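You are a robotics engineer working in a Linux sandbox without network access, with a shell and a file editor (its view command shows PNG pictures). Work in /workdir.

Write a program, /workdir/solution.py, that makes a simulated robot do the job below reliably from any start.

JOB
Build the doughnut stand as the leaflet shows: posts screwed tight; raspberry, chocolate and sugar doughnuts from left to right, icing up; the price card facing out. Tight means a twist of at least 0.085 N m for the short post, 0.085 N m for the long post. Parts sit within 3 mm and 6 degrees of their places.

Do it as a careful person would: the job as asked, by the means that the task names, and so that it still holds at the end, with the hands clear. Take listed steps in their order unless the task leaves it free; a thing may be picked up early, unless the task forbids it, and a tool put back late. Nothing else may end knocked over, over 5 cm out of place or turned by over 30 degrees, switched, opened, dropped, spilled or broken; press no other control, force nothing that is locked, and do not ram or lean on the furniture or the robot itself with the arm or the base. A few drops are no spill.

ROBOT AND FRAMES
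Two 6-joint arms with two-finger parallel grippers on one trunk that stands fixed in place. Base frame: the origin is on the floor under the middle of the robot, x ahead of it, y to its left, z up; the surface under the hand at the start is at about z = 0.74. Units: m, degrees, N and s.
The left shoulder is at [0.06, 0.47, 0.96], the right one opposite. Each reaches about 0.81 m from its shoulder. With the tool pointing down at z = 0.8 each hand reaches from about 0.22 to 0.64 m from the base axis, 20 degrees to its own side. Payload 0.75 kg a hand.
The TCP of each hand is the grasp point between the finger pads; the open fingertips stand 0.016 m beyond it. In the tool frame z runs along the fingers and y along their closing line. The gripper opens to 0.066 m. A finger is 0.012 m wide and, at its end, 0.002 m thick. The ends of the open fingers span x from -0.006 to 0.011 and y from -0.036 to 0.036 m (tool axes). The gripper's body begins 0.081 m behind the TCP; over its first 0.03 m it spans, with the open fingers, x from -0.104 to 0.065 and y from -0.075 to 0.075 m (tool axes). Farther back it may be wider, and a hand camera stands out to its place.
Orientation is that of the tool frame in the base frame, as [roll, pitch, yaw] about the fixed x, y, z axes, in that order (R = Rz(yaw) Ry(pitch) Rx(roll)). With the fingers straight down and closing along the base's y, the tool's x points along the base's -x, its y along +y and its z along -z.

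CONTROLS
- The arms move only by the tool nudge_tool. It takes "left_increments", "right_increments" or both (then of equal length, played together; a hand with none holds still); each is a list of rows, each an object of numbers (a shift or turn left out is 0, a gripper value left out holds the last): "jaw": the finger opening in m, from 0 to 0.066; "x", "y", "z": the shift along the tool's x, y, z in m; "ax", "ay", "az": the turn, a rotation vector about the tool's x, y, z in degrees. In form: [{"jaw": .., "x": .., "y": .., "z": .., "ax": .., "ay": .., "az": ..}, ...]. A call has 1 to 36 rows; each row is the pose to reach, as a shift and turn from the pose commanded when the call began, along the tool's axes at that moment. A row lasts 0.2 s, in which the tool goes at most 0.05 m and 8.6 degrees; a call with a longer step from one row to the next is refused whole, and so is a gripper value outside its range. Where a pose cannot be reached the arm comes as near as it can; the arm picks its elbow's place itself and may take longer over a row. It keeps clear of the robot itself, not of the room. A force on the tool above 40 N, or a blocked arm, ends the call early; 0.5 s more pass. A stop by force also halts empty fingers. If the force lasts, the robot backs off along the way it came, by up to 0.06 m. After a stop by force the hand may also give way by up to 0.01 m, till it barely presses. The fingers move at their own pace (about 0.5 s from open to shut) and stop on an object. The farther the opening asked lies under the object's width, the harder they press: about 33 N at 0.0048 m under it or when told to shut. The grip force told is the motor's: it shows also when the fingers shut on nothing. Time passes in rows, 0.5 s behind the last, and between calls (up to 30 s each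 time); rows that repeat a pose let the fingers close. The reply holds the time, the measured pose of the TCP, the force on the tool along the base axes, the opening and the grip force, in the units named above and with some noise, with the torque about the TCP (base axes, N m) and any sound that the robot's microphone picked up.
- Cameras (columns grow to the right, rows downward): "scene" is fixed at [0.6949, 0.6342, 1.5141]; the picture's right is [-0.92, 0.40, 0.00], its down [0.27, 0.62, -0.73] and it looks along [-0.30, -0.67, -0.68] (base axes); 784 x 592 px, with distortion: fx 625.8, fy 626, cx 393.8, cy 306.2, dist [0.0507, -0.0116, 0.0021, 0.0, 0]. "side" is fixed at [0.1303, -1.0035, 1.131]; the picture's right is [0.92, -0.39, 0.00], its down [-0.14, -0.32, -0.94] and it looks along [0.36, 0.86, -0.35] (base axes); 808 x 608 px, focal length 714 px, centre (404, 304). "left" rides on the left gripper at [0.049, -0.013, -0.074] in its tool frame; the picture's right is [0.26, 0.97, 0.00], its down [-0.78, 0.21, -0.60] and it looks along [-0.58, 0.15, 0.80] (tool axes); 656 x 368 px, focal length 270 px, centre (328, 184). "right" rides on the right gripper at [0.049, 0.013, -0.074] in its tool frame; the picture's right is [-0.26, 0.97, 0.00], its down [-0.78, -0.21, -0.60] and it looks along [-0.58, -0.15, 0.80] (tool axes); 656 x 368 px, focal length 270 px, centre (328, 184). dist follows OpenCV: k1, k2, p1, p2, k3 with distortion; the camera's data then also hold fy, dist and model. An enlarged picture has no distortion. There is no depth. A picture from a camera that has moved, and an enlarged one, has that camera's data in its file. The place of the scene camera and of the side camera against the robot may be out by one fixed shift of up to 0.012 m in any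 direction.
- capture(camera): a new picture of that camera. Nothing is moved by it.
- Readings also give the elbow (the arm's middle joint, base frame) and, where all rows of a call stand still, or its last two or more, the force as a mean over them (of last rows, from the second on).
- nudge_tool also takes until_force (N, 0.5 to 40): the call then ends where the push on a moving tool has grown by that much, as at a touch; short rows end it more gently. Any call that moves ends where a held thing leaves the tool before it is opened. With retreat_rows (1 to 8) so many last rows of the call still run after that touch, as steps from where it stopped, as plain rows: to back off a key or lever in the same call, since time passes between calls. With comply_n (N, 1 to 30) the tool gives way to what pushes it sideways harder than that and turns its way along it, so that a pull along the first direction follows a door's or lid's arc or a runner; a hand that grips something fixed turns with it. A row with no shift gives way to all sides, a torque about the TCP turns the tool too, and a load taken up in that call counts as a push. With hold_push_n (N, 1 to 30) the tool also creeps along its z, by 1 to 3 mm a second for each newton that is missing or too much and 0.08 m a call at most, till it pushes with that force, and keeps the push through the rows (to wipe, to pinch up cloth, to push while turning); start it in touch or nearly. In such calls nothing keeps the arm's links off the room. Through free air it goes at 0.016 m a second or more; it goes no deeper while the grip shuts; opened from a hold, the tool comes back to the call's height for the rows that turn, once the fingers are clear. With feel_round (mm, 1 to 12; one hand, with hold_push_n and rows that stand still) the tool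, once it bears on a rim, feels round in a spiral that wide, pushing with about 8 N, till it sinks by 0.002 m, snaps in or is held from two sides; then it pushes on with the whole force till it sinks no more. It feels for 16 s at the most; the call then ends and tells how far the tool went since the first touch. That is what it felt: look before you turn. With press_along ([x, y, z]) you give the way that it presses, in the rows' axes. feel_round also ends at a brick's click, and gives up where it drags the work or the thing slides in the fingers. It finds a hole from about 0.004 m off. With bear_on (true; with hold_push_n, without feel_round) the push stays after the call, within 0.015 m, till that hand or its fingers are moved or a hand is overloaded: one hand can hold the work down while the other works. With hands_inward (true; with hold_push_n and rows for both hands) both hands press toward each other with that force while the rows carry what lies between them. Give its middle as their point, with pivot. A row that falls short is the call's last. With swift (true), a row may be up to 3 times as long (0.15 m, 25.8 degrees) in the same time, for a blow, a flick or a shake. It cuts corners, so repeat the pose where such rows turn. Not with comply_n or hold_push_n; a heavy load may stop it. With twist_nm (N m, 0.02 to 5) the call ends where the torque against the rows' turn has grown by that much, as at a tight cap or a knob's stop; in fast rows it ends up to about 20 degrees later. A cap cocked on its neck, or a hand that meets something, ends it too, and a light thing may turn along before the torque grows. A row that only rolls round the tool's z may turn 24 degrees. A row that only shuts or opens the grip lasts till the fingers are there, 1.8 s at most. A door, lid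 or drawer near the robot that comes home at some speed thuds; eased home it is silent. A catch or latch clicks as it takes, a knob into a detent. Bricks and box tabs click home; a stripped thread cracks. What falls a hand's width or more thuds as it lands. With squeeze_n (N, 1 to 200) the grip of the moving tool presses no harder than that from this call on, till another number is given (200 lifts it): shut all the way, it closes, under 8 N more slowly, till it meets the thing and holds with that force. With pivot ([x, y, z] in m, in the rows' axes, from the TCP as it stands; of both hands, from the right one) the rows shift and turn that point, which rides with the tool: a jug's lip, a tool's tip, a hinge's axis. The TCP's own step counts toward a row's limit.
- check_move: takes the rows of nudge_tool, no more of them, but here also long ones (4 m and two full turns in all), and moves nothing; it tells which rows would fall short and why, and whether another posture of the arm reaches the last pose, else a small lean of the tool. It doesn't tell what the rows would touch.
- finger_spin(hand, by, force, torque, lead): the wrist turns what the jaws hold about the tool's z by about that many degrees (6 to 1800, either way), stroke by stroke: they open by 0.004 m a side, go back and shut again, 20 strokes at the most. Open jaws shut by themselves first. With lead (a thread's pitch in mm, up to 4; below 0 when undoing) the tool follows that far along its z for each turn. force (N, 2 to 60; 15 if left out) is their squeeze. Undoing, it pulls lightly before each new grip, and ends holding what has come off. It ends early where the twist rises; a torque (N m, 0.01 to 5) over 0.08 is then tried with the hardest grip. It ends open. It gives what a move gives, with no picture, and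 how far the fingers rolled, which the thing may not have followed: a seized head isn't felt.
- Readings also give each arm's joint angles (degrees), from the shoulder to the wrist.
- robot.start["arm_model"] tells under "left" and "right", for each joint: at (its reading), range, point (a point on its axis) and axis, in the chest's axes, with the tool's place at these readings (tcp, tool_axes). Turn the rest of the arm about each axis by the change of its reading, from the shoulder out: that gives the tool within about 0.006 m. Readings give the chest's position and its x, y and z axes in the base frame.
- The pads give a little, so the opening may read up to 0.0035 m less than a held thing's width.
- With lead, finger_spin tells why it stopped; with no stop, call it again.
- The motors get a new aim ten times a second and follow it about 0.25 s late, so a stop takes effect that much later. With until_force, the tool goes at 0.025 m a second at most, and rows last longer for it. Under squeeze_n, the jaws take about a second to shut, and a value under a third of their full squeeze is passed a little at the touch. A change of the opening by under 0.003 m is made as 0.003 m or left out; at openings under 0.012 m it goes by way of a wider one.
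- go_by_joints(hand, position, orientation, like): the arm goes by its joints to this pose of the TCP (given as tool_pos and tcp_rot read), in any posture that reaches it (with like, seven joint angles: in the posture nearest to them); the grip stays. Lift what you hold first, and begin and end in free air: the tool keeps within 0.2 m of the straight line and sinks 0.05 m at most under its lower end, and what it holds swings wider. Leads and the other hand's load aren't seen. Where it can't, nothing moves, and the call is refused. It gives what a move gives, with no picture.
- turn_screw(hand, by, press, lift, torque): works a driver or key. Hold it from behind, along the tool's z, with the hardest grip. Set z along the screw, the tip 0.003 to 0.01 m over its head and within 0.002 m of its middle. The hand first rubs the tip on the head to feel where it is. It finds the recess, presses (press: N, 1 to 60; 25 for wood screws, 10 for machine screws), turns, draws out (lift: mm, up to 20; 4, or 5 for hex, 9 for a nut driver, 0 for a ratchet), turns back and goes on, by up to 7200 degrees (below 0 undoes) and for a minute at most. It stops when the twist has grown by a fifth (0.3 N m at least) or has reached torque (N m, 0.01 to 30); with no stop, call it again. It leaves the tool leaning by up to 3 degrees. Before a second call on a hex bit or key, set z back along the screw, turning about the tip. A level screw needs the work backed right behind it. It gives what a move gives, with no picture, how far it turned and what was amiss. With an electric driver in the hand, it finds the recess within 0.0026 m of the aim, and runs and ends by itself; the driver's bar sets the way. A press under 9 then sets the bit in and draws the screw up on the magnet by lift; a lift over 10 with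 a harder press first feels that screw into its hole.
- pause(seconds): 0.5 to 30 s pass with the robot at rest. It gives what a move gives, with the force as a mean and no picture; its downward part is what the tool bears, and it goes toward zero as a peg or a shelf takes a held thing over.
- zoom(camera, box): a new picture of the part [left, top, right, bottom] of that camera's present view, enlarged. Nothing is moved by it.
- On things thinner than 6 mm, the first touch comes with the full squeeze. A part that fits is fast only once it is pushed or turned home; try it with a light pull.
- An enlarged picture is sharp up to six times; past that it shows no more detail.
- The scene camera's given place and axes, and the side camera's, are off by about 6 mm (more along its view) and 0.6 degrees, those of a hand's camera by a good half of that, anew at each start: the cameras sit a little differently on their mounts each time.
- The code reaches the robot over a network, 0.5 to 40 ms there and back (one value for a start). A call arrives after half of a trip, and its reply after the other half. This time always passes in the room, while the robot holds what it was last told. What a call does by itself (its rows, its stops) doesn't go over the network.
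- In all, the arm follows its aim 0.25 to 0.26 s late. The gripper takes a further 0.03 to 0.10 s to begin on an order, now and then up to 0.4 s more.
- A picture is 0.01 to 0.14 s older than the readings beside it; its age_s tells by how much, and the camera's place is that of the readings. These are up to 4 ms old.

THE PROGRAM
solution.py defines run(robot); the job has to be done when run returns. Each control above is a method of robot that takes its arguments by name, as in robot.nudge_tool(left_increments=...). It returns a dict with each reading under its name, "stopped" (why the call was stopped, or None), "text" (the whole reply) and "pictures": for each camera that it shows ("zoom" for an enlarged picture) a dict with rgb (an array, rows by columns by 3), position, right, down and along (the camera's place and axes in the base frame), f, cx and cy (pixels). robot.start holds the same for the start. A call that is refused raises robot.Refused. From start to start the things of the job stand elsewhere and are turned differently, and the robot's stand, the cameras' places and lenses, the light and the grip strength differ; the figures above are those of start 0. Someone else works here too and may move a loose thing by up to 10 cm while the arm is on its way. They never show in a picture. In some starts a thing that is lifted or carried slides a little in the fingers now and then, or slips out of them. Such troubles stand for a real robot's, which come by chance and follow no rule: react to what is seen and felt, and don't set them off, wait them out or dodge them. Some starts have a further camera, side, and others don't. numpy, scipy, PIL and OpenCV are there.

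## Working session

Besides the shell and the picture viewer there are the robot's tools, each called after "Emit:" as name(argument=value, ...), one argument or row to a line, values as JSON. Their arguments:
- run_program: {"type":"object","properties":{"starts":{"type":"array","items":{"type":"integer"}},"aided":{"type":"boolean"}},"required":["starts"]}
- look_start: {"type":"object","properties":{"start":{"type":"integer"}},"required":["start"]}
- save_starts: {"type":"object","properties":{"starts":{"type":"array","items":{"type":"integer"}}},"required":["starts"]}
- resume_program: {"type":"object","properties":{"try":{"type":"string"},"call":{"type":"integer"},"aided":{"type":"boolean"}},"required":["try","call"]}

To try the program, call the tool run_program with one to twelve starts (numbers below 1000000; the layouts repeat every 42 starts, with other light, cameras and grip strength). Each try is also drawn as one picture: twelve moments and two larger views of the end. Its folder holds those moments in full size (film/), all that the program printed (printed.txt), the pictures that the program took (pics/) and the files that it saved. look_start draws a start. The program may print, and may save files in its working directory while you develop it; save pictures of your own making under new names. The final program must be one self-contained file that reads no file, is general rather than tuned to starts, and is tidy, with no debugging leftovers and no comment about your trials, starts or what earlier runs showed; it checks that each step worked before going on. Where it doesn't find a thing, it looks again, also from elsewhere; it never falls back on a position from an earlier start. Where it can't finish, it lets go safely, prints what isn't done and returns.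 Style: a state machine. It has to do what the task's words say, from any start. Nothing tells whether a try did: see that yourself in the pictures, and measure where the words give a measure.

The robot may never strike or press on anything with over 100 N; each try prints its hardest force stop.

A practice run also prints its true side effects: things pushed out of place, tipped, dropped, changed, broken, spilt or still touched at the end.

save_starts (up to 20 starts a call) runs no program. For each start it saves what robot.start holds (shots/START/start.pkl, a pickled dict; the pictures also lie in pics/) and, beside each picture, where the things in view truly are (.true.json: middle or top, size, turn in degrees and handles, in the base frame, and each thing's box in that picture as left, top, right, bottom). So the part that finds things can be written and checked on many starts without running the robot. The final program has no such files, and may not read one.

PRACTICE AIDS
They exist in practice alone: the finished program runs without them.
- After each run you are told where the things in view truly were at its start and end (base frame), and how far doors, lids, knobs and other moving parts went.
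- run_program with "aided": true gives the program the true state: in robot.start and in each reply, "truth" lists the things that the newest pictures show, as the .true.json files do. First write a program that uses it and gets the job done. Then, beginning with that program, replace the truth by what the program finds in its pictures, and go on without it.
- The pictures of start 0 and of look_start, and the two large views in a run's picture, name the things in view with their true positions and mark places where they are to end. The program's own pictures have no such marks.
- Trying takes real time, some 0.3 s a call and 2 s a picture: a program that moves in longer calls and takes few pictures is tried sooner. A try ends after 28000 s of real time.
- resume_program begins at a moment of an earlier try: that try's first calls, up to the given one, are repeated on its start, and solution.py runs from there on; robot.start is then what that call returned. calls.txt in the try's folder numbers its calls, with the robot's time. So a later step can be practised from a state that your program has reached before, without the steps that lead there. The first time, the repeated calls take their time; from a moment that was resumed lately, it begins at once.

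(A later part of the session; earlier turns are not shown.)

```bash
cd /workdir; cat src/80_machine.py
```

```text
# ---------------------------------------------------------------- the state machine
class State(Enum):
    SURVEY = auto()
    TIDY = auto()
    PLACE_BASE = auto()
    DISCS = auto()
    POSTS = auto()
    DOUGHNUTS = auto()
    CENTRE = auto()
    CARD = auto()
    INSPECT = auto()
    RECOVER = auto()
    DONE = auto()


MOST_STEPS, MOST_SETBACKS, MOST_REMOVALS = 200, 12, 7
RING_TOLERANCES = (0.0016, 0.0016, 0.0018, 0.0021, np.inf)     # for one attempt after the other
SURVEY_SHIFTS = ((0.0, 0.0), (0.04, 0.05), (-0.04, -0.05), (0.04, -0.05), (-0.04, 0.05))


class Job:
    """Each state does one step of the leaflet and gives the state that follows."""

    def __init__(self, robot):
        self.robot, self.fitter = robot, Fitter(robot)
        self.bench, self.stand = self.fitter.bench, self.fitter.stand
        self.surveys, self.removals, self.card_tried = 0, 0, False
        self.due = None     # the part that was last taken in order to be fitted
        self.states = {State.SURVEY: self.survey, State.TIDY: self.tidy, State.PLACE_BASE: self.place_base,
                       State.DISCS: self.discs, State.POSTS: self.posts, State.DOUGHNUTS: self.doughnuts,
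                       State.CENTRE: self.centre, State.CARD: self.card, State.INSPECT: self.inspect,
                       State.RECOVER: self.recover}

    def work(self):
        state, setbacks = State.SURVEY, 0
        for _ in range(MOST_STEPS):
            try:
                state = self.states[state]()
            except (Setback, self.robot.Refused) as setback:
                print(f"Setback in {state.name}: {setback}")
                state, setbacks = State.RECOVER, setbacks + 1
            if state is State.DONE or setbacks > MOST_SETBACKS:
                break
        self.finish()

    def next_step(self):
        built = self.bench.built
        if self.fitter.thing is None and any(not thing.setbacks for thing in self.bench.strays()):
            return State.TIDY
        if not any(built) and out_of_reach(planar(self.stand.pose[:3, 3]), planar(self.stand.pose[:3, 0]), self.bench) > 0:
            return State.PLACE_BASE
        if not all(built):
            return State.DISCS
        if not all(self.bench.twists):
            return State.POSTS
        if self.bench.unchecked is not None and self.fitter.thing is None:
            return State.CENTRE
        if any(self.bench.wanted(flavour) > 0 for flavour in FLAVOURS):
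            return State.DOUGHNUTS
        return State.INSPECT if self.bench.card_in_slot else State.CARD

    def fetch(self, kind, local, hover):
        """Works towards having a part in the hand that can fit it; tells whether that is now so."""
        fitter, bench = self.fitter, self.bench
        if fitter.thing is not None:
            return True
        things, target = bench.loose(kind), self.stand.pose @ pose(local)
        if not things:
            raise Setback(f"no {kind} is in sight")

        def fitting(caution):
            return cheapest((cost, (arm, thing, rotation)) for arm in fitter.arms for thing in things
                            for cost, rotation in [plan_fitting(arm, bench, thing, target, hover, caution)])

        (cost, choice), receiver, ferry = fitting(1.0), nearest_arm(fitter.arms, target[:3, 3]), None
        if choice is None:
            ferry = plan_detour(fitter.arms, bench, things, receiver)
            if ferry is None and (choice := fitting(0.3)[1]) is None:
                raise Setback(f"no {kind} can be brought to the stand")
        elif (things[0].is_round and not choice[1].moves
              and cost > best_fitting(receiver, bench, things[0], target, hover) + 4.0):
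            ferry = cheapest((cost, (thing, *plan)) for thing in things if not thing.moves
                             for cost, plan in [plan_ferry(fitter.arms, bench, thing, receiver)] if plan)[1]
        if ferry is None:
            self.due = choice[1]
            return fitter.pick(*choice)
        fitter.ferry(*ferry)
        return False

    def survey(self):
        self.surveys += 1
        self.fitter.survey(SURVEY_SHIFTS[(self.surveys - 1) % len(SURVEY_SHIFTS)])
        return self.next_step()

    def tidy(self):
        """Sets a part that has fallen back on the table, the right way up; one that no hand can take is left for later."""
        fitter, thing = self.fitter, next(thing for thing in self.bench.strays() if not thing.setbacks)
        grip = cheapest((cost, (arm, thing, rotation)) for arm in fitter.arms if thing.kind == OVERTURNED
                        for cost, rotation in [plan_pick(arm, self.bench, thing, *fitting_tilts(thing))])[1]
        if grip is not None:
            if fitter.pick(*grip):
                fitter.tip_over()
                return State.SURVEY
        elif ferry := plan_detour(fitter.arms, self.bench, [thing], nearest_arm(fitter.arms, self.stand.pose[:3, 3])):
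            fitter.ferry(*ferry)
        else:
            thing.setbacks += 1
        return self.next_step()

    def place_base(self):
        arm, grip, shift, in_the_way, lane = plan_drag(self.fitter.arms, self.bench)
        if not in_the_way:
            self.fitter.drag(arm, grip, shift)
            return self.next_step()
        thing = in_the_way[0]
        plan = plan_ferry(self.fitter.arms, self.bench, thing, nearest_arm(self.fitter.arms, lane[-1]), lane)[1]
        if plan is None:
            raise Setback(f"the {thing.kind} cannot be taken out of the base's way")
        self.fitter.ferry(thing, *plan)
        return self.next_step()

    def discs(self):
        stud = self.bench.built.index([])
        if self.fetch("disc", STUDS[stud], STUD_HEIGHT + 0.02):
            self.fitter.fit_disc(stud)
        return self.next_step()

    def posts(self):
        stud = next(stud for stud in (1, 0, 2) if not self.bench.twists[stud])
        if len(self.bench.built[stud]) > 1:
            self.fitter.tighten(stud)
        elif self.fetch(POSTS[stud], STUDS[stud] + THREAD_START * UP, 0.024):
            self.fitter.stand_post(stud)
        return self.next_step()

    def doughnuts(self):
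        stud = next(stud for stud in range(3) if self.bench.wanted(FLAVOURS[stud]) > 0)
        local, over = self.fitter.ring_seat(stud)
        if self.fetch(FLAVOURS[stud], local, over + 0.015):
            self.bench.unchecked = stud
            self.fitter.thread_ring(stud)
        return self.next_step()

    def centre(self):
        """Shifts the doughnut that went on last till it lies round its post's middle.

        It comes off again if it is the wrong one, or if one beneath it has to be set right.
        """
        fitter, bench, stud = self.fitter, self.bench, self.bench.unchecked
        for tolerance in RING_TOLERANCES:
            top = fitter.read_stack(stud)
            if top is None or top.kind != FLAVOURS[stud] or flat_distance(top.place, STUDS[stud]) <= tolerance:
                break
            base = fitter.retake_ring(stud, top)
            if base is None:
                break
            fitter.lay_ring(stud, apply(base, STUDS[stud] + top.place[2] * UP))
        bench.awry[stud] = top is not None and (top.kind != FLAVOURS[stud] or fitter.is_upset(stud, top))
        if bench.awry[stud] and self.removals < MOST_REMOVALS:
            self.removals += 1
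            fitter.take_off(stud, top)
        else:
            bench.unchecked = None
        return self.next_step()

    def card(self):
        """Puts the card into its slot, unless an earlier attempt has left it there."""
        if self.card_tried and self.fitter.thing is None:
            self.fitter.check_card()
        if not self.bench.card_in_slot and self.fetch("card", SLOT, CARD_HOVER):
            self.card_tried = True
            self.fitter.insert_card()
        return self.next_step()

    def inspect(self):
        """Checks that the card sits home and that each stack is still whole and true."""
        fitter, bench = self.fitter, self.bench
        fitter.find_base(self.stand.pose)
        fitter.check_card()
        if not bench.card_in_slot:
            return self.next_step()
        for stud in range(3):
            ring = fitter.read_stack(stud)
            if bench.unchecked is not None:
                return State.SURVEY
            before, bench.offsets[stud] = bench.offsets[stud], flat_distance(ring.place, STUDS[stud])
            if before <= 0.0024 < bench.offsets[stud]:
                bench.unchecked = stud
                return State.CENTRE
        bench.inspected = True
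        return State.DONE

    def recover(self):
        fitter, arm = self.fitter, self.fitter.arm
        arm.take_reading(self.robot.pause(seconds=1.0))
        if fitter.thing is not None and fitter.is_gripping(fitter.thing):
            fitter.back_off(UP, 0.12)
            fitter.thing.setbacks += 1
            if fitter.thing.setbacks % 2:
                fitter.find_base(self.stand.pose)
            if fitter.thing is not self.due or fitter.thing.setbacks % 2 == 0 and fitter.thing.kind != "card":
                fitter.put_aside()
            return self.next_step()
        fitter.note_mishap()
        fitter.hold(None, None)
        arm.grip(max(arm.jaw, arm.opening + 0.012 if arm.opening < 0.05 else WIDE_OPEN))
        fitter.back_off(-arm.tool[:3, 2], 0.04)
        return State.SURVEY

    def finish(self):
        """Sets down what is still held, takes the hands away, and tells what is not done."""
        fitter = self.fitter
        for step in (fitter.free_hand, *(lambda arm=arm: fitter.park(arm) for arm in fitter.arms)):
            try:
                step()
            except (Setback, self.robot.Refused) as setback:
                print(f"Setback at the end: {setback}")
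        print("\n".join(f"Not done: {fault}." for fault in self.faults()) or "The doughnut stand is built.")

    def faults(self):
        bench = self.bench
        for stud, flavour in enumerate(FLAVOURS):
            if not bench.built[stud]:
                yield f"the {flavour} place has no disc"
            if not bench.twists[stud]:
                yield f"the {flavour} place has no tight post"
            elif bench.twists[stud] < TIGHT:
                yield f"the post of the {flavour} place was felt to hold only {bench.twists[stud]} N m"
            if bench.wanted(flavour) > 0:
                yield f"{bench.wanted(flavour)} {flavour} doughnuts are not on their post"
            if bench.awry[stud] or bench.offsets[stud] > 0.003:
                yield f"a doughnut on the {flavour} post is out of place"
        if not bench.card_in_slot:
            yield "the price card is not in its slot"
        if not bench.inspected:
            yield "the last inspection"


def run(robot):
    Job(robot).work()
```

```bash
cd /workdir; cat src/70_skills.py
```

```text
# ---------------------------------------------------------------- looking, taking and putting
HOVER, CARD_HOVER = 0.035, 0.033
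LEAST_SUPPORT = 0.45                    # the share of a part's outline that has to show where it is thought to be
PECKS = 0.001 * np.array([0.0, 1.4, -1.4, 0.0, 2.8, -2.8, 0.7, -0.7, 4.2, -4.2])
CARD_TRIES = 0.001 * np.array([(0.0, 1.5), (0.0, 2.5), (0.8, 2.0), (-0.8, 2.0),     # beside the slot, and beyond its end
                               (1.6, 1.5), (-1.6, 1.5), (0.4, 3.0), (-0.4, 3.0)])
TIPPING_TILT, TIPPING_HEIGHT = -55, 0.056
TIGHT, POST_SQUEEZE = 0.085, 30         # N m, N
PROOF_TWISTS = 10 * (TIGHT,) + 3 * (0.07,) + 3 * (0.055,)   # a weak grip slips before the wrist feels the whole twist


class Fitter:
    """The two arms at the bench, and the moves that the job is made of."""

    def __init__(self, robot):
        self.arms = [Arm(robot, "left"), Arm(robot, "right")]
        self.bench = Bench()
        self.stand = self.bench.stand
        self.arm = self.arms[0]     # the arm at work; the other one is parked
        self.thing = None           # the part in its hand
        self.held = None            # that part's pose in the tool frame
        self.mishaps = []           # the last places where the hand lost, missed or tipped a part
        self.side_views = [[], [], []]  # for each stack, the arm and the tool pose on the stand of its last side view
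        self.flanks = [[], [], []]      # and how its doughnuts looked from there

    # ---- getting about
    def park(self, arm):
        place = np.r_[arm.shoulder[:2] + (0.20, -0.10 * arm.side), 1.05]
        goal = arm.joints_for(pose(place, tool_rotation(-20 * arm.side)))
        if np.abs(goal - arm.q).max() > 6:
            travel(arm, goal, self.bench.obstacles() + [BLANKET], 0.22)

    def use(self, arm):
        for other in self.arms:
            if other is not arm:
                self.park(other)
        self.arm = arm

    def go(self, tool):
        travel(self.arm, self.arm.joints_for(tool), self.bench.obstacles())

    def back_off(self, way, most):
        """Draws the hand back the given way, as far as the arm can."""
        for distance in np.arange(most, 0.005, -0.01):
            path = self.arm.line_path(self.arm.tool, shifted(self.arm.tool, distance * way), 0.03)
            if path is not None:
                return self.arm.follow(path, learn=False)

    def look_at(self, target, distance, cover=(), **how):
        """A list with the view of the target from this far off, or an empty one if the arm cannot get there."""
        obstacles = self.bench.obstacles() + list(cover)
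        goal = viewpoint(self.arm, np.asarray(target), distance, obstacles, **how)
        if goal is None:
            return []
        travel(self.arm, goal, obstacles)
        return [self.arm.look()]

    def look_around(self, target, distance, cover=(), tilt=10):
        """Views of the target from up to three sides."""
        self.use(nearest_arm(self.arms, target))
        return [view for turn in (-60, 0, 60) for view in self.look_at(target, distance, cover, turn=turn, least_tilt=tilt)]

    # ---- finding things
    def survey(self, shift):
        """Looks the whole table over with both hands, calibrating them the first time."""
        views = []
        for arm in self.arms:
            self.use(arm)
            if arm.jaw < 0.06:
                self.park(arm)
                arm.grip(WIDE_OPEN)
            for x, y in SURVEY_SPOTS:
                views += self.look_at((x + shift[0], -arm.side * y + shift[1], TABLE), 0.38, [BLANKET])
            if arm not in self.stand.tips:
                views += self.calibrate(views)
        atlas, bench = Atlas(views), self.bench
        if bench.holder is not None:
            self.find_base(self.stand.pose, atlas)
        bench.read(atlas)
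        if not all(bench.twists):
            for place in [bench.rack[:3, 3]] + [self.stand.place(STUDS[1])] * all(bench.built):
                views += self.look_around(place + 0.06 * UP, 0.24, [BLANKET], tilt=20)
            bench.read_posts(Atlas(views))
        if bench.unchecked is not None:
            self.read_stack(bench.unchecked)
        for thing in bench.parts():
            doubtful = thing.kind == OVERTURNED or any(flat_distance(thing.place, place) < 0.07 for place in self.mishaps)
            if thing.is_round and (doubtful or not bench.lies_flat(thing)) and not self.study(thing) and doubtful:
                bench.things.remove(thing)
        self.search(views)

    def search(self, views):
        """Seeks the parts that are missing, with a closer look at the base, the last mishaps' places and the posts."""
        bench = self.bench
        kinds = [kind for kind in ("disc", *POST_LENGTHS, OVERTURNED) if bench.missing(kind)]
        for place in [self.stand.pose[:3, 3], *self.mishaps] if kinds else ():
            views = views + self.look_around(place, 0.27, [BLANKET], tilt=0)
        for kind in kinds:
            for _ in range(bench.missing(kind)):
                if not any(self.study(thing) and bench.adopt(thing) for thing in bench.seek(kind, views)):
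                    break
        for stud in range(3) if bench.missing(OVERTURNED) and all(bench.twists) else ():
            self.read_stack(stud)

    def note_mishap(self):
        self.mishaps = self.mishaps[-1:] + [np.r_[apply(self.arm.tool, 0.02 * UP)[:2], TABLE + 0.02]]

    def study(self, thing):
        """Finds from several sides how a part lies that may lean on something; tells whether it shows clearly."""
        views = self.look_around(thing.middle, 0.2)
        found, support = thing.fit_fallen(views)
        if support < LEAST_SUPPORT:
            return False
        middle = apply(found, thing.height / 2 * UP)
        thing.pose = pose(np.r_[middle[:2], self.bench.floor_at(middle)])
        sunken = max(thing.place[2] + min(thing.height / 2, thing.radius) - middle[2], 0.0) * UP
        found, middle = shifted(found, sunken), middle + sunken
        is_free = lean(found[:3, 2]) < 3.0 or thing.is_round and self.bench.lies_flat(thing)
        if not is_free or abs(middle[2] - thing.middle[2]) > 0.005:
            thing.pose = found
        if thing.is_ring:
            thing.kind = flavour_of(*top_colours(views, found))
        return True

    def calibrate(self, views):
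        guess, score = spot_slab(Atlas(views)) if self.stand.pose is None else (self.stand.pose, 1.0)
        if score < 0.3:
            raise Setback("the base is not in sight")
        obstacles, views = self.bench.obstacles(), []
        for q in calibration_poses(self.arm, guess, obstacles, 8):
            travel(self.arm, q, obstacles)
            views.append(self.arm.look())
        self.stand.calibrate_on(views, guess)
        return views

    def find_base(self, guess, atlas=None):
        """Measures the base's pose anew, from several sides if need be."""
        if atlas is not None:
            spotted, score = spot_slab(atlas)
            guess = spotted if score > 0.3 else guess
        for distance, turn in ((0.28, 0), (0.34, 70), (0.34, -70), (0.40, 0), (0.22, 35), (0.22, -35)):
            for view in self.look_at(guess[:3, 3], distance, [BLANKET], turn=turn):
                found = self.stand.locate(view, guess)
                if found is not None:
                    self.stand.pose = levelled(found, MARBLE)
                    return
        raise Setback("the base is not in sight")

    def see_base(self, view):
        """The base's pose from this view or, if that shows too little of it, from another look and back here."""
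        seen, q, known = self.stand.track(view), self.arm.q, self.stand.pose
        if seen is not None:
            return seen
        glance = plan_glance(self.arm, self.bench)
        if glance is not None:
            self.go(glance)
            seen = self.stand.track(self.arm.look())
        if seen is None:
            self.find_base(known)
            seen = self.stand.pose
            if np.max(flat_distance(apply(known, STUDS), apply(seen, STUDS))) > 0.004:
                raise Setback("the base is not where it was")
        travel(self.arm, q, self.bench.obstacles())
        return seen

    def measure(self, thing, views, rough):
        """Fits a part to the views; gives how far from its last known place it lies."""
        if thing.is_round and self.bench.lies_flat(thing):
            thing.pose = pose(np.r_[thing.place[:2], self.bench.floor_at(thing.place)])
            spread = (0.01, 0.01, 0.0001, 0.01, 0.01, 0.01)
        elif thing.is_round:
            spread = (0.01, 0.01, 0.0005, 1.0, 1.0, 0.01)
        elif thing.kind == "card":
            spread = (0.01, 0.01, 0.001, 3.0, 0.5, 6.0)
        else:
            spread = (0.006, 0.006, 0.0015, 2.0, 2.0, 0.01)
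        found, support = thing.fit(views, thing.pose, spread, rough)
        if support < LEAST_SUPPORT:
            raise Setback(f"the {thing.kind} is not where it was")
        moved, thing.pose = flat_distance(found[:3, 3], thing.place), found
        return moved

    def measure_held(self, view):
        """Looks how the part lies in the fingers; gives by how much (degrees) it has swung there."""
        if self.thing.kind == "card":
            return 0.0
        found, support = self.thing.fit_held(view, self.held)
        if support < 0.5:
            return 0.0
        swing = lean(found[:3, 2] @ self.held[:3, :3])
        self.hold(self.thing, found)
        return swing

    # ---- taking and letting go
    def hold(self, thing, held):
        self.thing, self.held = thing, held
        self.arm.load = None if thing is None else apply(held, thing.hull_points())

    def is_gripping(self, thing):
        return thing.grip_range[0] < self.arm.opening < thing.grip_range[1]

    def close_on(self, thing):
        self.arm.grip(0.0, thing.squeeze, rows=9 if thing.is_ring else 5)
        if not self.is_gripping(thing):
            self.arm.grip(thing.open_jaw)
            raise Setback(f"the fingers missed the {thing.kind}")
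        self.hold(thing, thing.in_grip(self.arm.tool))

    def pick(self, arm, thing, rotation):
        """Takes a part and lifts it; False if it lay elsewhere than thought, so that the grip needs a new plan."""
        self.use(arm)
        arm.jaw, views, known = thing.open_jaw, [], thing.pose
        if not thing.is_round:
            facing = heading(thing.pose[:3, 1]) if thing.kind == "card" else arm.bearing(thing.place)
            for aside in (0, 50) if thing.kind == "card" else (50,):
                views += self.look_at(apply(thing.pose, 0.7 * thing.height * UP), 0.17, least_tilt=10,
                                      turn=wrap(arm.bearing(thing.place) - facing + aside))
        self.go(thing.grip_pose(rotation) @ pose((0.0, 0.0, -APPROACH)))
        views.append(arm.look())
        if self.measure(thing, views, rough=True) > 0.008:
            return False
        if thing.kind == "card":
            rotation = rot_z(heading(thing.pose[:3, 0]) - heading(known[:3, 0])) @ rotation
        arm.line(thing.grip_pose(rotation) @ pose((0.0, 0.0, -0.028)))
        self.measure(thing, views[:-1] + [arm.look()], rough=False)
        grip = thing.grip_pose(rotation)
        arm.line(grip @ pose((0.0, 0.0, -0.008)), 0.03)
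        arm.line(grip, 0.01)
        arm.settle(grip, level=0.001, tries=3)
        self.close_on(thing)
        self.bench.things.remove(thing)
        arm.line(shifted(arm.tool, (0.025 if thing.is_round else 0.038) * UP), 0.03)
        self.check_hold()
        self.measure_held(arm.look())
        return True

    def check_hold(self):
        if not self.is_gripping(self.thing):
            raise Setback(f"the {self.thing.kind} slipped out of the fingers")

    def let_go(self):
        """Opens the fingers and draws the hand back."""
        self.arm.grip(self.thing.release_jaw, self.thing.squeeze, rows=4)
        self.hold(None, None)
        self.arm.line(self.arm.tool @ pose((0.0, 0.0, -0.035)))

    def lower(self, entry, depth, point=None, give=0.0033):
        """Lowers the hand from above the entry pose till it is depth under it or held up; gives how far under it got."""
        arm, point = self.arm, self.held[:3, 3] if point is None else point
        arm.line(shifted(entry, 0.008 * UP), 0.03)
        arm.line(shifted(entry, 0.002 * UP), 0.01)
        arm.settle(shifted(entry, 0.002 * UP), point, level=0.0005)
        return self.press(entry, 0.0005, depth, point, 0.0015, give)

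    def press(self, entry, start, depth, point, step, give=0.0033):
        for aim in np.r_[np.arange(start, depth, step), depth]:
            self.arm.line(shifted(entry, -aim * UP), 0.012, learn=False)
            sunk = apply(entry, point)[2] - apply(self.arm.tool, point)[2]
            if aim - sunk > give:
                break
        self.check_hold()
        return sunk

    def play(self, tool, point):
        """How far a point of the held part follows when the hand is moved to and fro along its closing line."""
        places = []
        for side in (1, -1, 0):
            self.arm.line(tool @ pose((0.0, 0.003 * side, 0.0)), 0.012, learn=False)
            places.append(apply(self.arm.tool, point))
        return abs((places[0] - places[1]) @ tool[:3, 1])

    # ---- moving things on the table
    def set_down(self, spot):
        tool = plan_put(self.arm, self.bench, self.thing, self.held, spot, HOVER, on_stand=False, caution=0.3)[1]
        if tool is None:
            raise Setback(f"there is no room to set the {self.thing.kind} down")
        self.go(shifted(tool, HOVER * UP))
        self.check_hold()
        self.arm.line(shifted(tool, 0.008 * UP), 0.03)
        self.press(tool, -0.003, 0.0, self.held[:3, 3], 0.003)
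        self.thing.pose = levelled(self.arm.tool @ self.held, spot[2, 3])
        self.thing.moves += 1
        self.bench.things.insert(0, self.thing)
        self.let_go()

    def put_aside(self):
        """Sets the held part down on a free spot, so that it can be taken with a better grip."""
        spots = Spots(self.bench, self.thing, nearest_arm(self.arms, self.stand.pose[:3, 3]))
        spot = spots.best(self.arm, self.held, tries=30)[1]
        if spot is None:
            raise Setback(f"there is no spot for the {self.thing.kind}")
        self.set_down(spot)

    def tip_over(self):
        """Swings a doughnut that was taken at a slant past the upright, and lets it tip on to its other side."""
        self.held = inverse(pose(TIPPING_HEIGHT * UP, tool_rotation(0, TIPPING_TILT)))
        self.put_aside()
        self.note_mishap()

    def free_hand(self):
        """Sets down whatever the hand still holds: the card on its holder, any other part on a free spot."""
        if self.thing is not None and self.is_gripping(self.thing):
            self.back_off(UP, 0.12)
            if self.thing.kind == "card":
                self.set_down(self.bench.holder @ pose((0.0, 0.0, HOLDER_FLOOR)))
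< truncated lines 306-349 >
...     tool = self.plan_seat(local, hover)[1]
            if tool is None:
                raise Setback(f"there is no room to fit the {self.thing.kind}")
            seat = inverse(self.stand.pose) @ tool @ self.held
            self.go(shifted(tool, (hover + local[2] - seat[2, 3]) * UP))
            self.check_hold()
            view = self.arm.look()
            if self.measure_held(view) < 2.5:
                break
        return self.see_base(view) @ seat

    def seek_stud(self, entry, depth, caught, give):
        """Lowers the held part on to a stud, wiping to and fro if it is held up; gives how far it sank."""
        point = self.held[:3, 3]
        sunk = self.lower(entry, depth, give=give)
        if sunk < caught:
            self.play(shifted(entry, -(sunk + 0.002) * UP), point)
            sunk = self.press(entry, sunk + 0.002, max(depth, sunk + 0.002), point, 0.0015, give)
        return sunk

    def fit_disc(self, stud):
        for peck in PECKS:
            seat = self.hover_over(STUDS[stud], STUD_HEIGHT + 0.02)
            entry = shifted(seat, STUD_HEIGHT * UP) @ inverse(self.held) @ pose((peck, 0.0, 0.0))
            if (self.seek_stud(entry, 0.0065, 0.004, 0.0033) > 0.004
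                    and self.press(entry, 0.009, STUD_HEIGHT, self.held[:3, 3], 0.003) > 0.013):
                self.bench.built[stud].append("disc")
                self.let_go()
                return
            self.arm.line(shifted(entry, 0.01 * UP), 0.02, learn=False)
        raise Setback("the disc does not go on to its stud")

    def stands_over(self, seat):
        """Whether the held part shows upright and over this place."""
        self.measure_held(self.arm.look())
        part = self.arm.tool @ self.held
        return flat_distance(part[:3, 3], seat[:3, 3]) < 0.0045 and lean(part[:3, 2]) < 6.0

    def stand_post(self, stud):
        """Sets a post on its stud, where the thread begins."""
        for peck in PECKS:
            seat = self.hover_over(STUDS[stud] + THREAD_START * UP, 0.024)
            entry = shifted(seat, (STUD_HEIGHT - THREAD_START) * UP) @ inverse(self.held)
            entry = shifted(entry, peck * np.cross(entry[:3, 1], UP))
            sunk = self.seek_stud(entry, 0.008, 0.003, 0.0026)
            if (0.0005 < sunk < 0.006 and self.play(shifted(entry, (0.0012 - sunk) * UP), self.held[:3, 3]) < 0.0018
                    and self.press(entry, sunk + 0.001, sunk + 0.001, self.held[:3, 3], 0.0015) > sunk - 0.002
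                    and self.stands_over(seat)):
                self.bench.built[stud].append(self.thing.kind)
                self.let_go()
                return
            self.arm.line(shifted(entry, 0.01 * UP), 0.02, learn=False)
        raise Setback("the post does not go on to its stud")

    def take_post(self, place):
        """Opens the fingers, turns the wrist all the way back, and grips the post afresh; gives where it holds it."""
        arm = self.arm
        arm.grip(0.03, rows=4)
        arm.settle(pose(place, tool_rotation(heading(-arm.tool[:3, 0]))), level=0.002, height=0.003, tries=2)
        arm.roll(-150 - arm.side * arm.q[5])
        arm.settle(pose(place, tool_rotation(heading(-arm.tool[:3, 0]))), level=0.001, height=0.0015, tries=3)
        arm.grip(0.0, POST_SQUEEZE, rows=5)
        if not 0.011 < arm.opening < 0.016:
            raise Setback("the fingers missed the post on its stud")
        return np.r_[place[:2], arm.tool[2, 3]]

    def bear_on_post(self, gripped, depth):
        """Presses the post lightly on to its thread, which otherwise may not bite."""
        self.arm.line(pose(gripped - depth * UP, tool_rotation(heading(-self.arm.tool[:3, 0]))), 0.012, learn=False)

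    def reach_for_post(self, stud):
        """Brings the open fingers round the top of a post that stands on its stud; gives the tool's place."""
        post = Thing(POSTS[stud], self.stand.pose @ pose(STUDS[stud] + THREAD_START * UP))
        self.use(nearest_arm(self.arms, post.place))
        arm, obstacles = self.arm, self.bench.obstacles()
        arm.jaw = post.open_jaw
        grips = [post.grip_pose(tool_rotation(arm.bearing(post.place) + turn)) for turn in range(-140, 141, 20)]
        above = cheapest((awkwardness(arm, [tool], arm.jaw, obstacles) + 6 * unseen_marble(arm, tool, self.stand), tool)
                         for tool in (shifted(grip, 0.03 * UP) for grip in grips))[1]
        if above is None:
            raise Setback("no hand can stand upright over the post")
        self.go(above)
        view = arm.look()
        post.pose = self.see_base(view) @ pose(STUDS[stud] + THREAD_START * UP)
        place = post.grip_pose(above[:3, :3])[:3, 3] - 0.005 * UP
        self.measure(post, [view], rough=True)
        arm.line(pose(place, above[:3, :3]), 0.03)
        return place

    def tighten(self, stud):
        """Runs a post down its thread, twists it till the fingers slip, and measures the twist that it withstands."""
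        place, bench = self.reach_for_post(stud), self.bench
        arm = self.arm
        while bench.turns[stud] < THREAD_TURNS:
            gripped = self.take_post(place - bench.turns[stud] * THREAD_PITCH * UP)
            self.bear_on_post(gripped, 0.0015)
            for _ in range(4):
                arm.roll(75)
                if arm.tool[2, 3] < gripped[2] + 0.0008:
                    bench.turns[stud] += 75 / 360
                else:
                    self.bear_on_post(gripped, 0.003)
                if bench.turns[stud] > THREAD_TURNS or flat_distance(arm.tool[:3, 3], place) > 0.004:
                    break
        place = place - THREAD_TURNS * THREAD_PITCH * UP
        for twist in PROOF_TWISTS:
            self.take_post(place)
            if not arm.roll(50, pace=5, twist_nm=twist):
                bench.twists[stud] = twist
                break
        for _ in range(3):
            self.take_post(place)
            arm.roll(35, pace=2.5)
        arm.grip(0.036, rows=4)
        arm.line(pose(place + 0.04 * UP, arm.tool[:3, :3]))
        if not bench.twists[stud]:
            raise Setback("the post does not come tight")

    def ring_seat(self, stud):
        """Where on the stand the next doughnut is to lie, and how far over that it clears the post."""
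        height = self.bench.stack_top(stud) - MARBLE
        return STUDS[stud] + height * UP, DISC_HEIGHT + POST_LENGTHS[POSTS[stud]] - height

    def lay_ring(self, stud, place):
        """Lets the held doughnut go a little over this place, centred as well as the arm can."""
        rotation = self.arm.tool[:3, :3]
        tool = pose(place + 0.003 * UP - rotation @ self.held[:3, 3], rotation)
        self.arm.line(tool, 0.012)
        self.arm.settle(tool, self.held[:3, 3], level=0.0006, height=0.002, tries=5)
        self.arm.settle(tool, self.held[:3, 3], level=0.0015, height=0.002, tries=4)
        self.check_hold()
        self.bench.built[stud].append(self.thing.kind)
        self.let_go()

    def thread_ring(self, stud):
        local, over = self.ring_seat(stud)
        seat = self.hover_over(local, over + 0.015)
        tool = pose(seat[:3, 3] - self.arm.tool[:3, :3] @ self.held[:3, 3], self.arm.tool[:3, :3])
        entry = shifted(tool, (MARBLE + local[2] + over + 0.004 - seat[2, 3]) * UP)
        self.arm.line(entry, 0.02)
        self.arm.settle(entry, self.held[:3, 3], level=0.001, height=0.002, tries=3)
        self.arm.line(shifted(tool, 0.014 * UP), 0.035)
        self.lay_ring(stud, seat[:3, 3])

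    def read_stack(self, stud):
        """Counts the doughnuts on a post from straight above; gives the top one, with its pose on the stand.

        Where a view is unclear or shows something else than expected, it takes further ones.
        """
        built, readings = self.bench.built[stud], []
        eye, known = self.stand.place(STUDS[stud] + (DISC_HEIGHT + POST_LENGTHS[POSTS[stud]] + 0.105) * UP), len(built) - 2
        expected = known, FLAVOURS[stud] if known else None
        for arm, tool in plan_overhead(self.arms, self.bench, eye, self.arm):
            self.use(arm)
            arm.jaw = WIDE_OPEN
            self.go(tool)
            view = arm.look()
            base = self.see_base(view)
            foot = base @ pose(STUDS[stud] + DISC_HEIGHT * UP)
            support, count, ring = top_ring(view, foot, range(max(1, known - 1), known + 2))
            if ring is not None:
                ring.pose = levelled(inverse(base) @ ring.pose, DISC_HEIGHT + RING_HEIGHT * (count - 1))
            readings.append((support, (count, ring and ring.kind), ring))
            clear = [seen for support, seen, _ in readings if support > 0.75]
            if expected in clear or len(clear) > len(set(clear)):
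                break
        support, seen, ring = max(readings, key=lambda reading: reading[0] + 0.2 * (reading[1] == expected),
                                  default=(0.0, None, None))
        if support < LEAST_SUPPORT:
            raise Setback("the doughnut on the post does not show clearly")
        built[2:] = [FLAVOURS[stud]] * seen[0]
        if seen != expected:
            self.bench.unchecked = stud
        return ring

    def is_upset(self, stud, top):
        """Whether a doughnut under the top one has been pushed off its post's middle since it was laid."""
        ways = plan_side_view(self.arms, self.bench, stud, self.arm, self.side_views[stud])
        if not ways:
            return False
        arm, tool = ways[0]
        self.side_views[stud] = [(arm, inverse(self.stand.pose) @ tool)]
        self.use(arm)
        arm.jaw = WIDE_OPEN
        self.go(tool)
        view = arm.look()
        base, beneath = self.see_base(view), [flank for flank in self.flanks[stud] if flank.place[2] < top.place[2] - 0.01]
        self.flanks[stud] = beneath + [Flank(view, base, top.place)]
        return any(likeness < 0.45 or np.linalg.norm(shift) > 0.001 and flat_distance(flank.place + shift, STUDS[stud]) > 0.0022
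                   for flank in beneath for likeness, shift in [flank.find(view, base)])

    def take_off(self, stud, top):
        """Lifts the top doughnut off its post and sets it down on the table."""
        lift = DISC_HEIGHT + POST_LENGTHS[POSTS[stud]] + 0.015 - top.place[2]
        if self.retake_ring(stud, top, lift) is None:
            raise Setback("no hand can take the doughnut off its post")
        self.arm.line(shifted(self.arm.tool, lift * UP), 0.03)
        self.check_hold()
        self.put_aside()

    def retake_ring(self, stud, top, lift=0.05):
        """Grips the top doughnut of a stack, given its pose on the stand; gives the base's pose as seen from there."""
        built, ring = self.bench.built[stud], Thing(top.kind, self.stand.pose @ top.pose)
        built.pop()
        plan = plan_regrip(self.arms, self.bench, ring, self.arm, lift)
        built.append(ring.kind)
        if plan is None:
            return None
        arm, grip = plan
        self.use(arm)
        arm.jaw = WIDE_OPEN
        self.go(grip @ pose((0.0, 0.0, -0.04)))
        base = self.see_base(arm.look())
        grip, ring.pose = shifted(grip, apply(base, top.place) - ring.place), base @ top.pose
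        arm.line(grip @ pose((0.0, 0.0, -0.008)), 0.03)
        arm.line(grip, 0.01)
        arm.settle(grip, level=0.001, height=0.0015, tries=4)
        self.close_on(ring)
        built.pop()
        return base

    def check_card(self):
        """Looks whether the card sits home in its slot; if it stands there awry, it is to be taken from there."""
        card, bench, cameras = Thing("card", self.stand.pose @ pose(SLOT)), self.bench, {}
        seen, support, bench.card_in_slot = pose(SLOT), 0.0, True
        for arm, tool in plan_facing(self.arms, bench, card, self.arm)[:3]:
            self.use(arm)
            arm.jaw = WIDE_OPEN
            self.go(tool)
            view = arm.look()
            base = self.stand.track(view)
            cameras[view] = inverse(self.stand.pose if base is None else base) @ view.pose
            seen, support = fit_shape(list(cameras), CARD_SHAPE, pose(SLOT), (0.002, 0.001, 0.003, 3.0, 3.0, 1.0),
                                      rate_card_on_marble, (0.005, 0.002, 0.0015), cameras.get, keep=card.is_clear)
            if support > 0.7 and seen[2, 3] < SLOT[2] + 0.002 and lean(seen[:3, 2]) < 4.0:
                break
        card.pose = self.stand.pose @ seen
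        bench.card_in_slot = support > LEAST_SUPPORT and card.place[2] < MARBLE + 0.003 and lean(card.pose[:3, 2]) < 6.0
        if support > LEAST_SUPPORT:
            bench.things = [card] * (not bench.card_in_slot) + [thing for thing in bench.things if thing.kind != "card"]

    def square_card(self):
        """Presses the card's lower edge on to the marble, which sets it square in the fingers, and sees how it then lies."""
        arm, places = self.arm, [SLOT + (x, 0.003, 0.0) for x in STUDS[::2, 0]]
        place = cheapest((self.plan_seat(place, 0.02)[0], place) for place in places)[1]
        if place is None:
            raise Setback("there is no room to set the card square")
        seat = self.hover_over(place, 0.02)
        self.press(seat @ inverse(self.held), -0.008, 0.008, PAD, 0.003, give=0.0045)
        self.thing.pose = levelled(arm.tool @ self.held, seat[2, 3])
        held = self.thing.in_grip(arm.tool)
        arm.line(shifted(arm.tool, 0.018 * UP), 0.02, learn=False)
        self.hold(self.thing, held @ pose((card_slide(arm.look(), held), 0.0, 0.0)))

    def insert_card(self):
        """Puts one corner into the slot first, slides it to the slot's end, and then lets the card down level."""
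        arm = self.arm
        for aside, beyond in CARD_TRIES:
            self.square_card()
            mouth = shifted(self.hover_over(SLOT, CARD_HOVER), BRASS[2] * UP)
            end = np.sign((arm.shoulder - mouth[:3, 3]) @ mouth[:3, 0])
            corner, middle = np.array([end * CARD[0] / 2, 0.0, 0.0]), self.held[:3, 3]

            def tool(outward, depth, slant):
                card = mouth @ pose(corner + (end * outward, aside, -depth), rot_y(end * slant)) @ pose(-corner)
                return card @ inverse(self.held)

            if self.lower(tool(-0.0025, 0.0, 7.0), 0.0055, apply(self.held, corner)) > 0.0025:
                for slant in (7.0, 4.0, 2.0, 0.0):
                    arm.line(tool(beyond, 0.006, slant), 0.01, learn=False)
                level = tool(0.0, 0.0, 0.0)
                if (self.press(level, 0.006, 0.009, middle, 0.0015, 0.004) > 0.005
                        and self.play(tool(0.0, 0.0085, 0.0), middle) < 0.004
                        and self.press(level, 0.009, BRASS[2] + 0.001, middle, 0.0015, 0.0045) > BRASS[2] - 0.0025):
                    self.bench.card_in_slot = True
                    self.let_go()
                    return
            arm.line(shifted(arm.tool, 0.02 * UP), 0.02, learn=False)
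        raise Setback("the card does not go into its slot")
```

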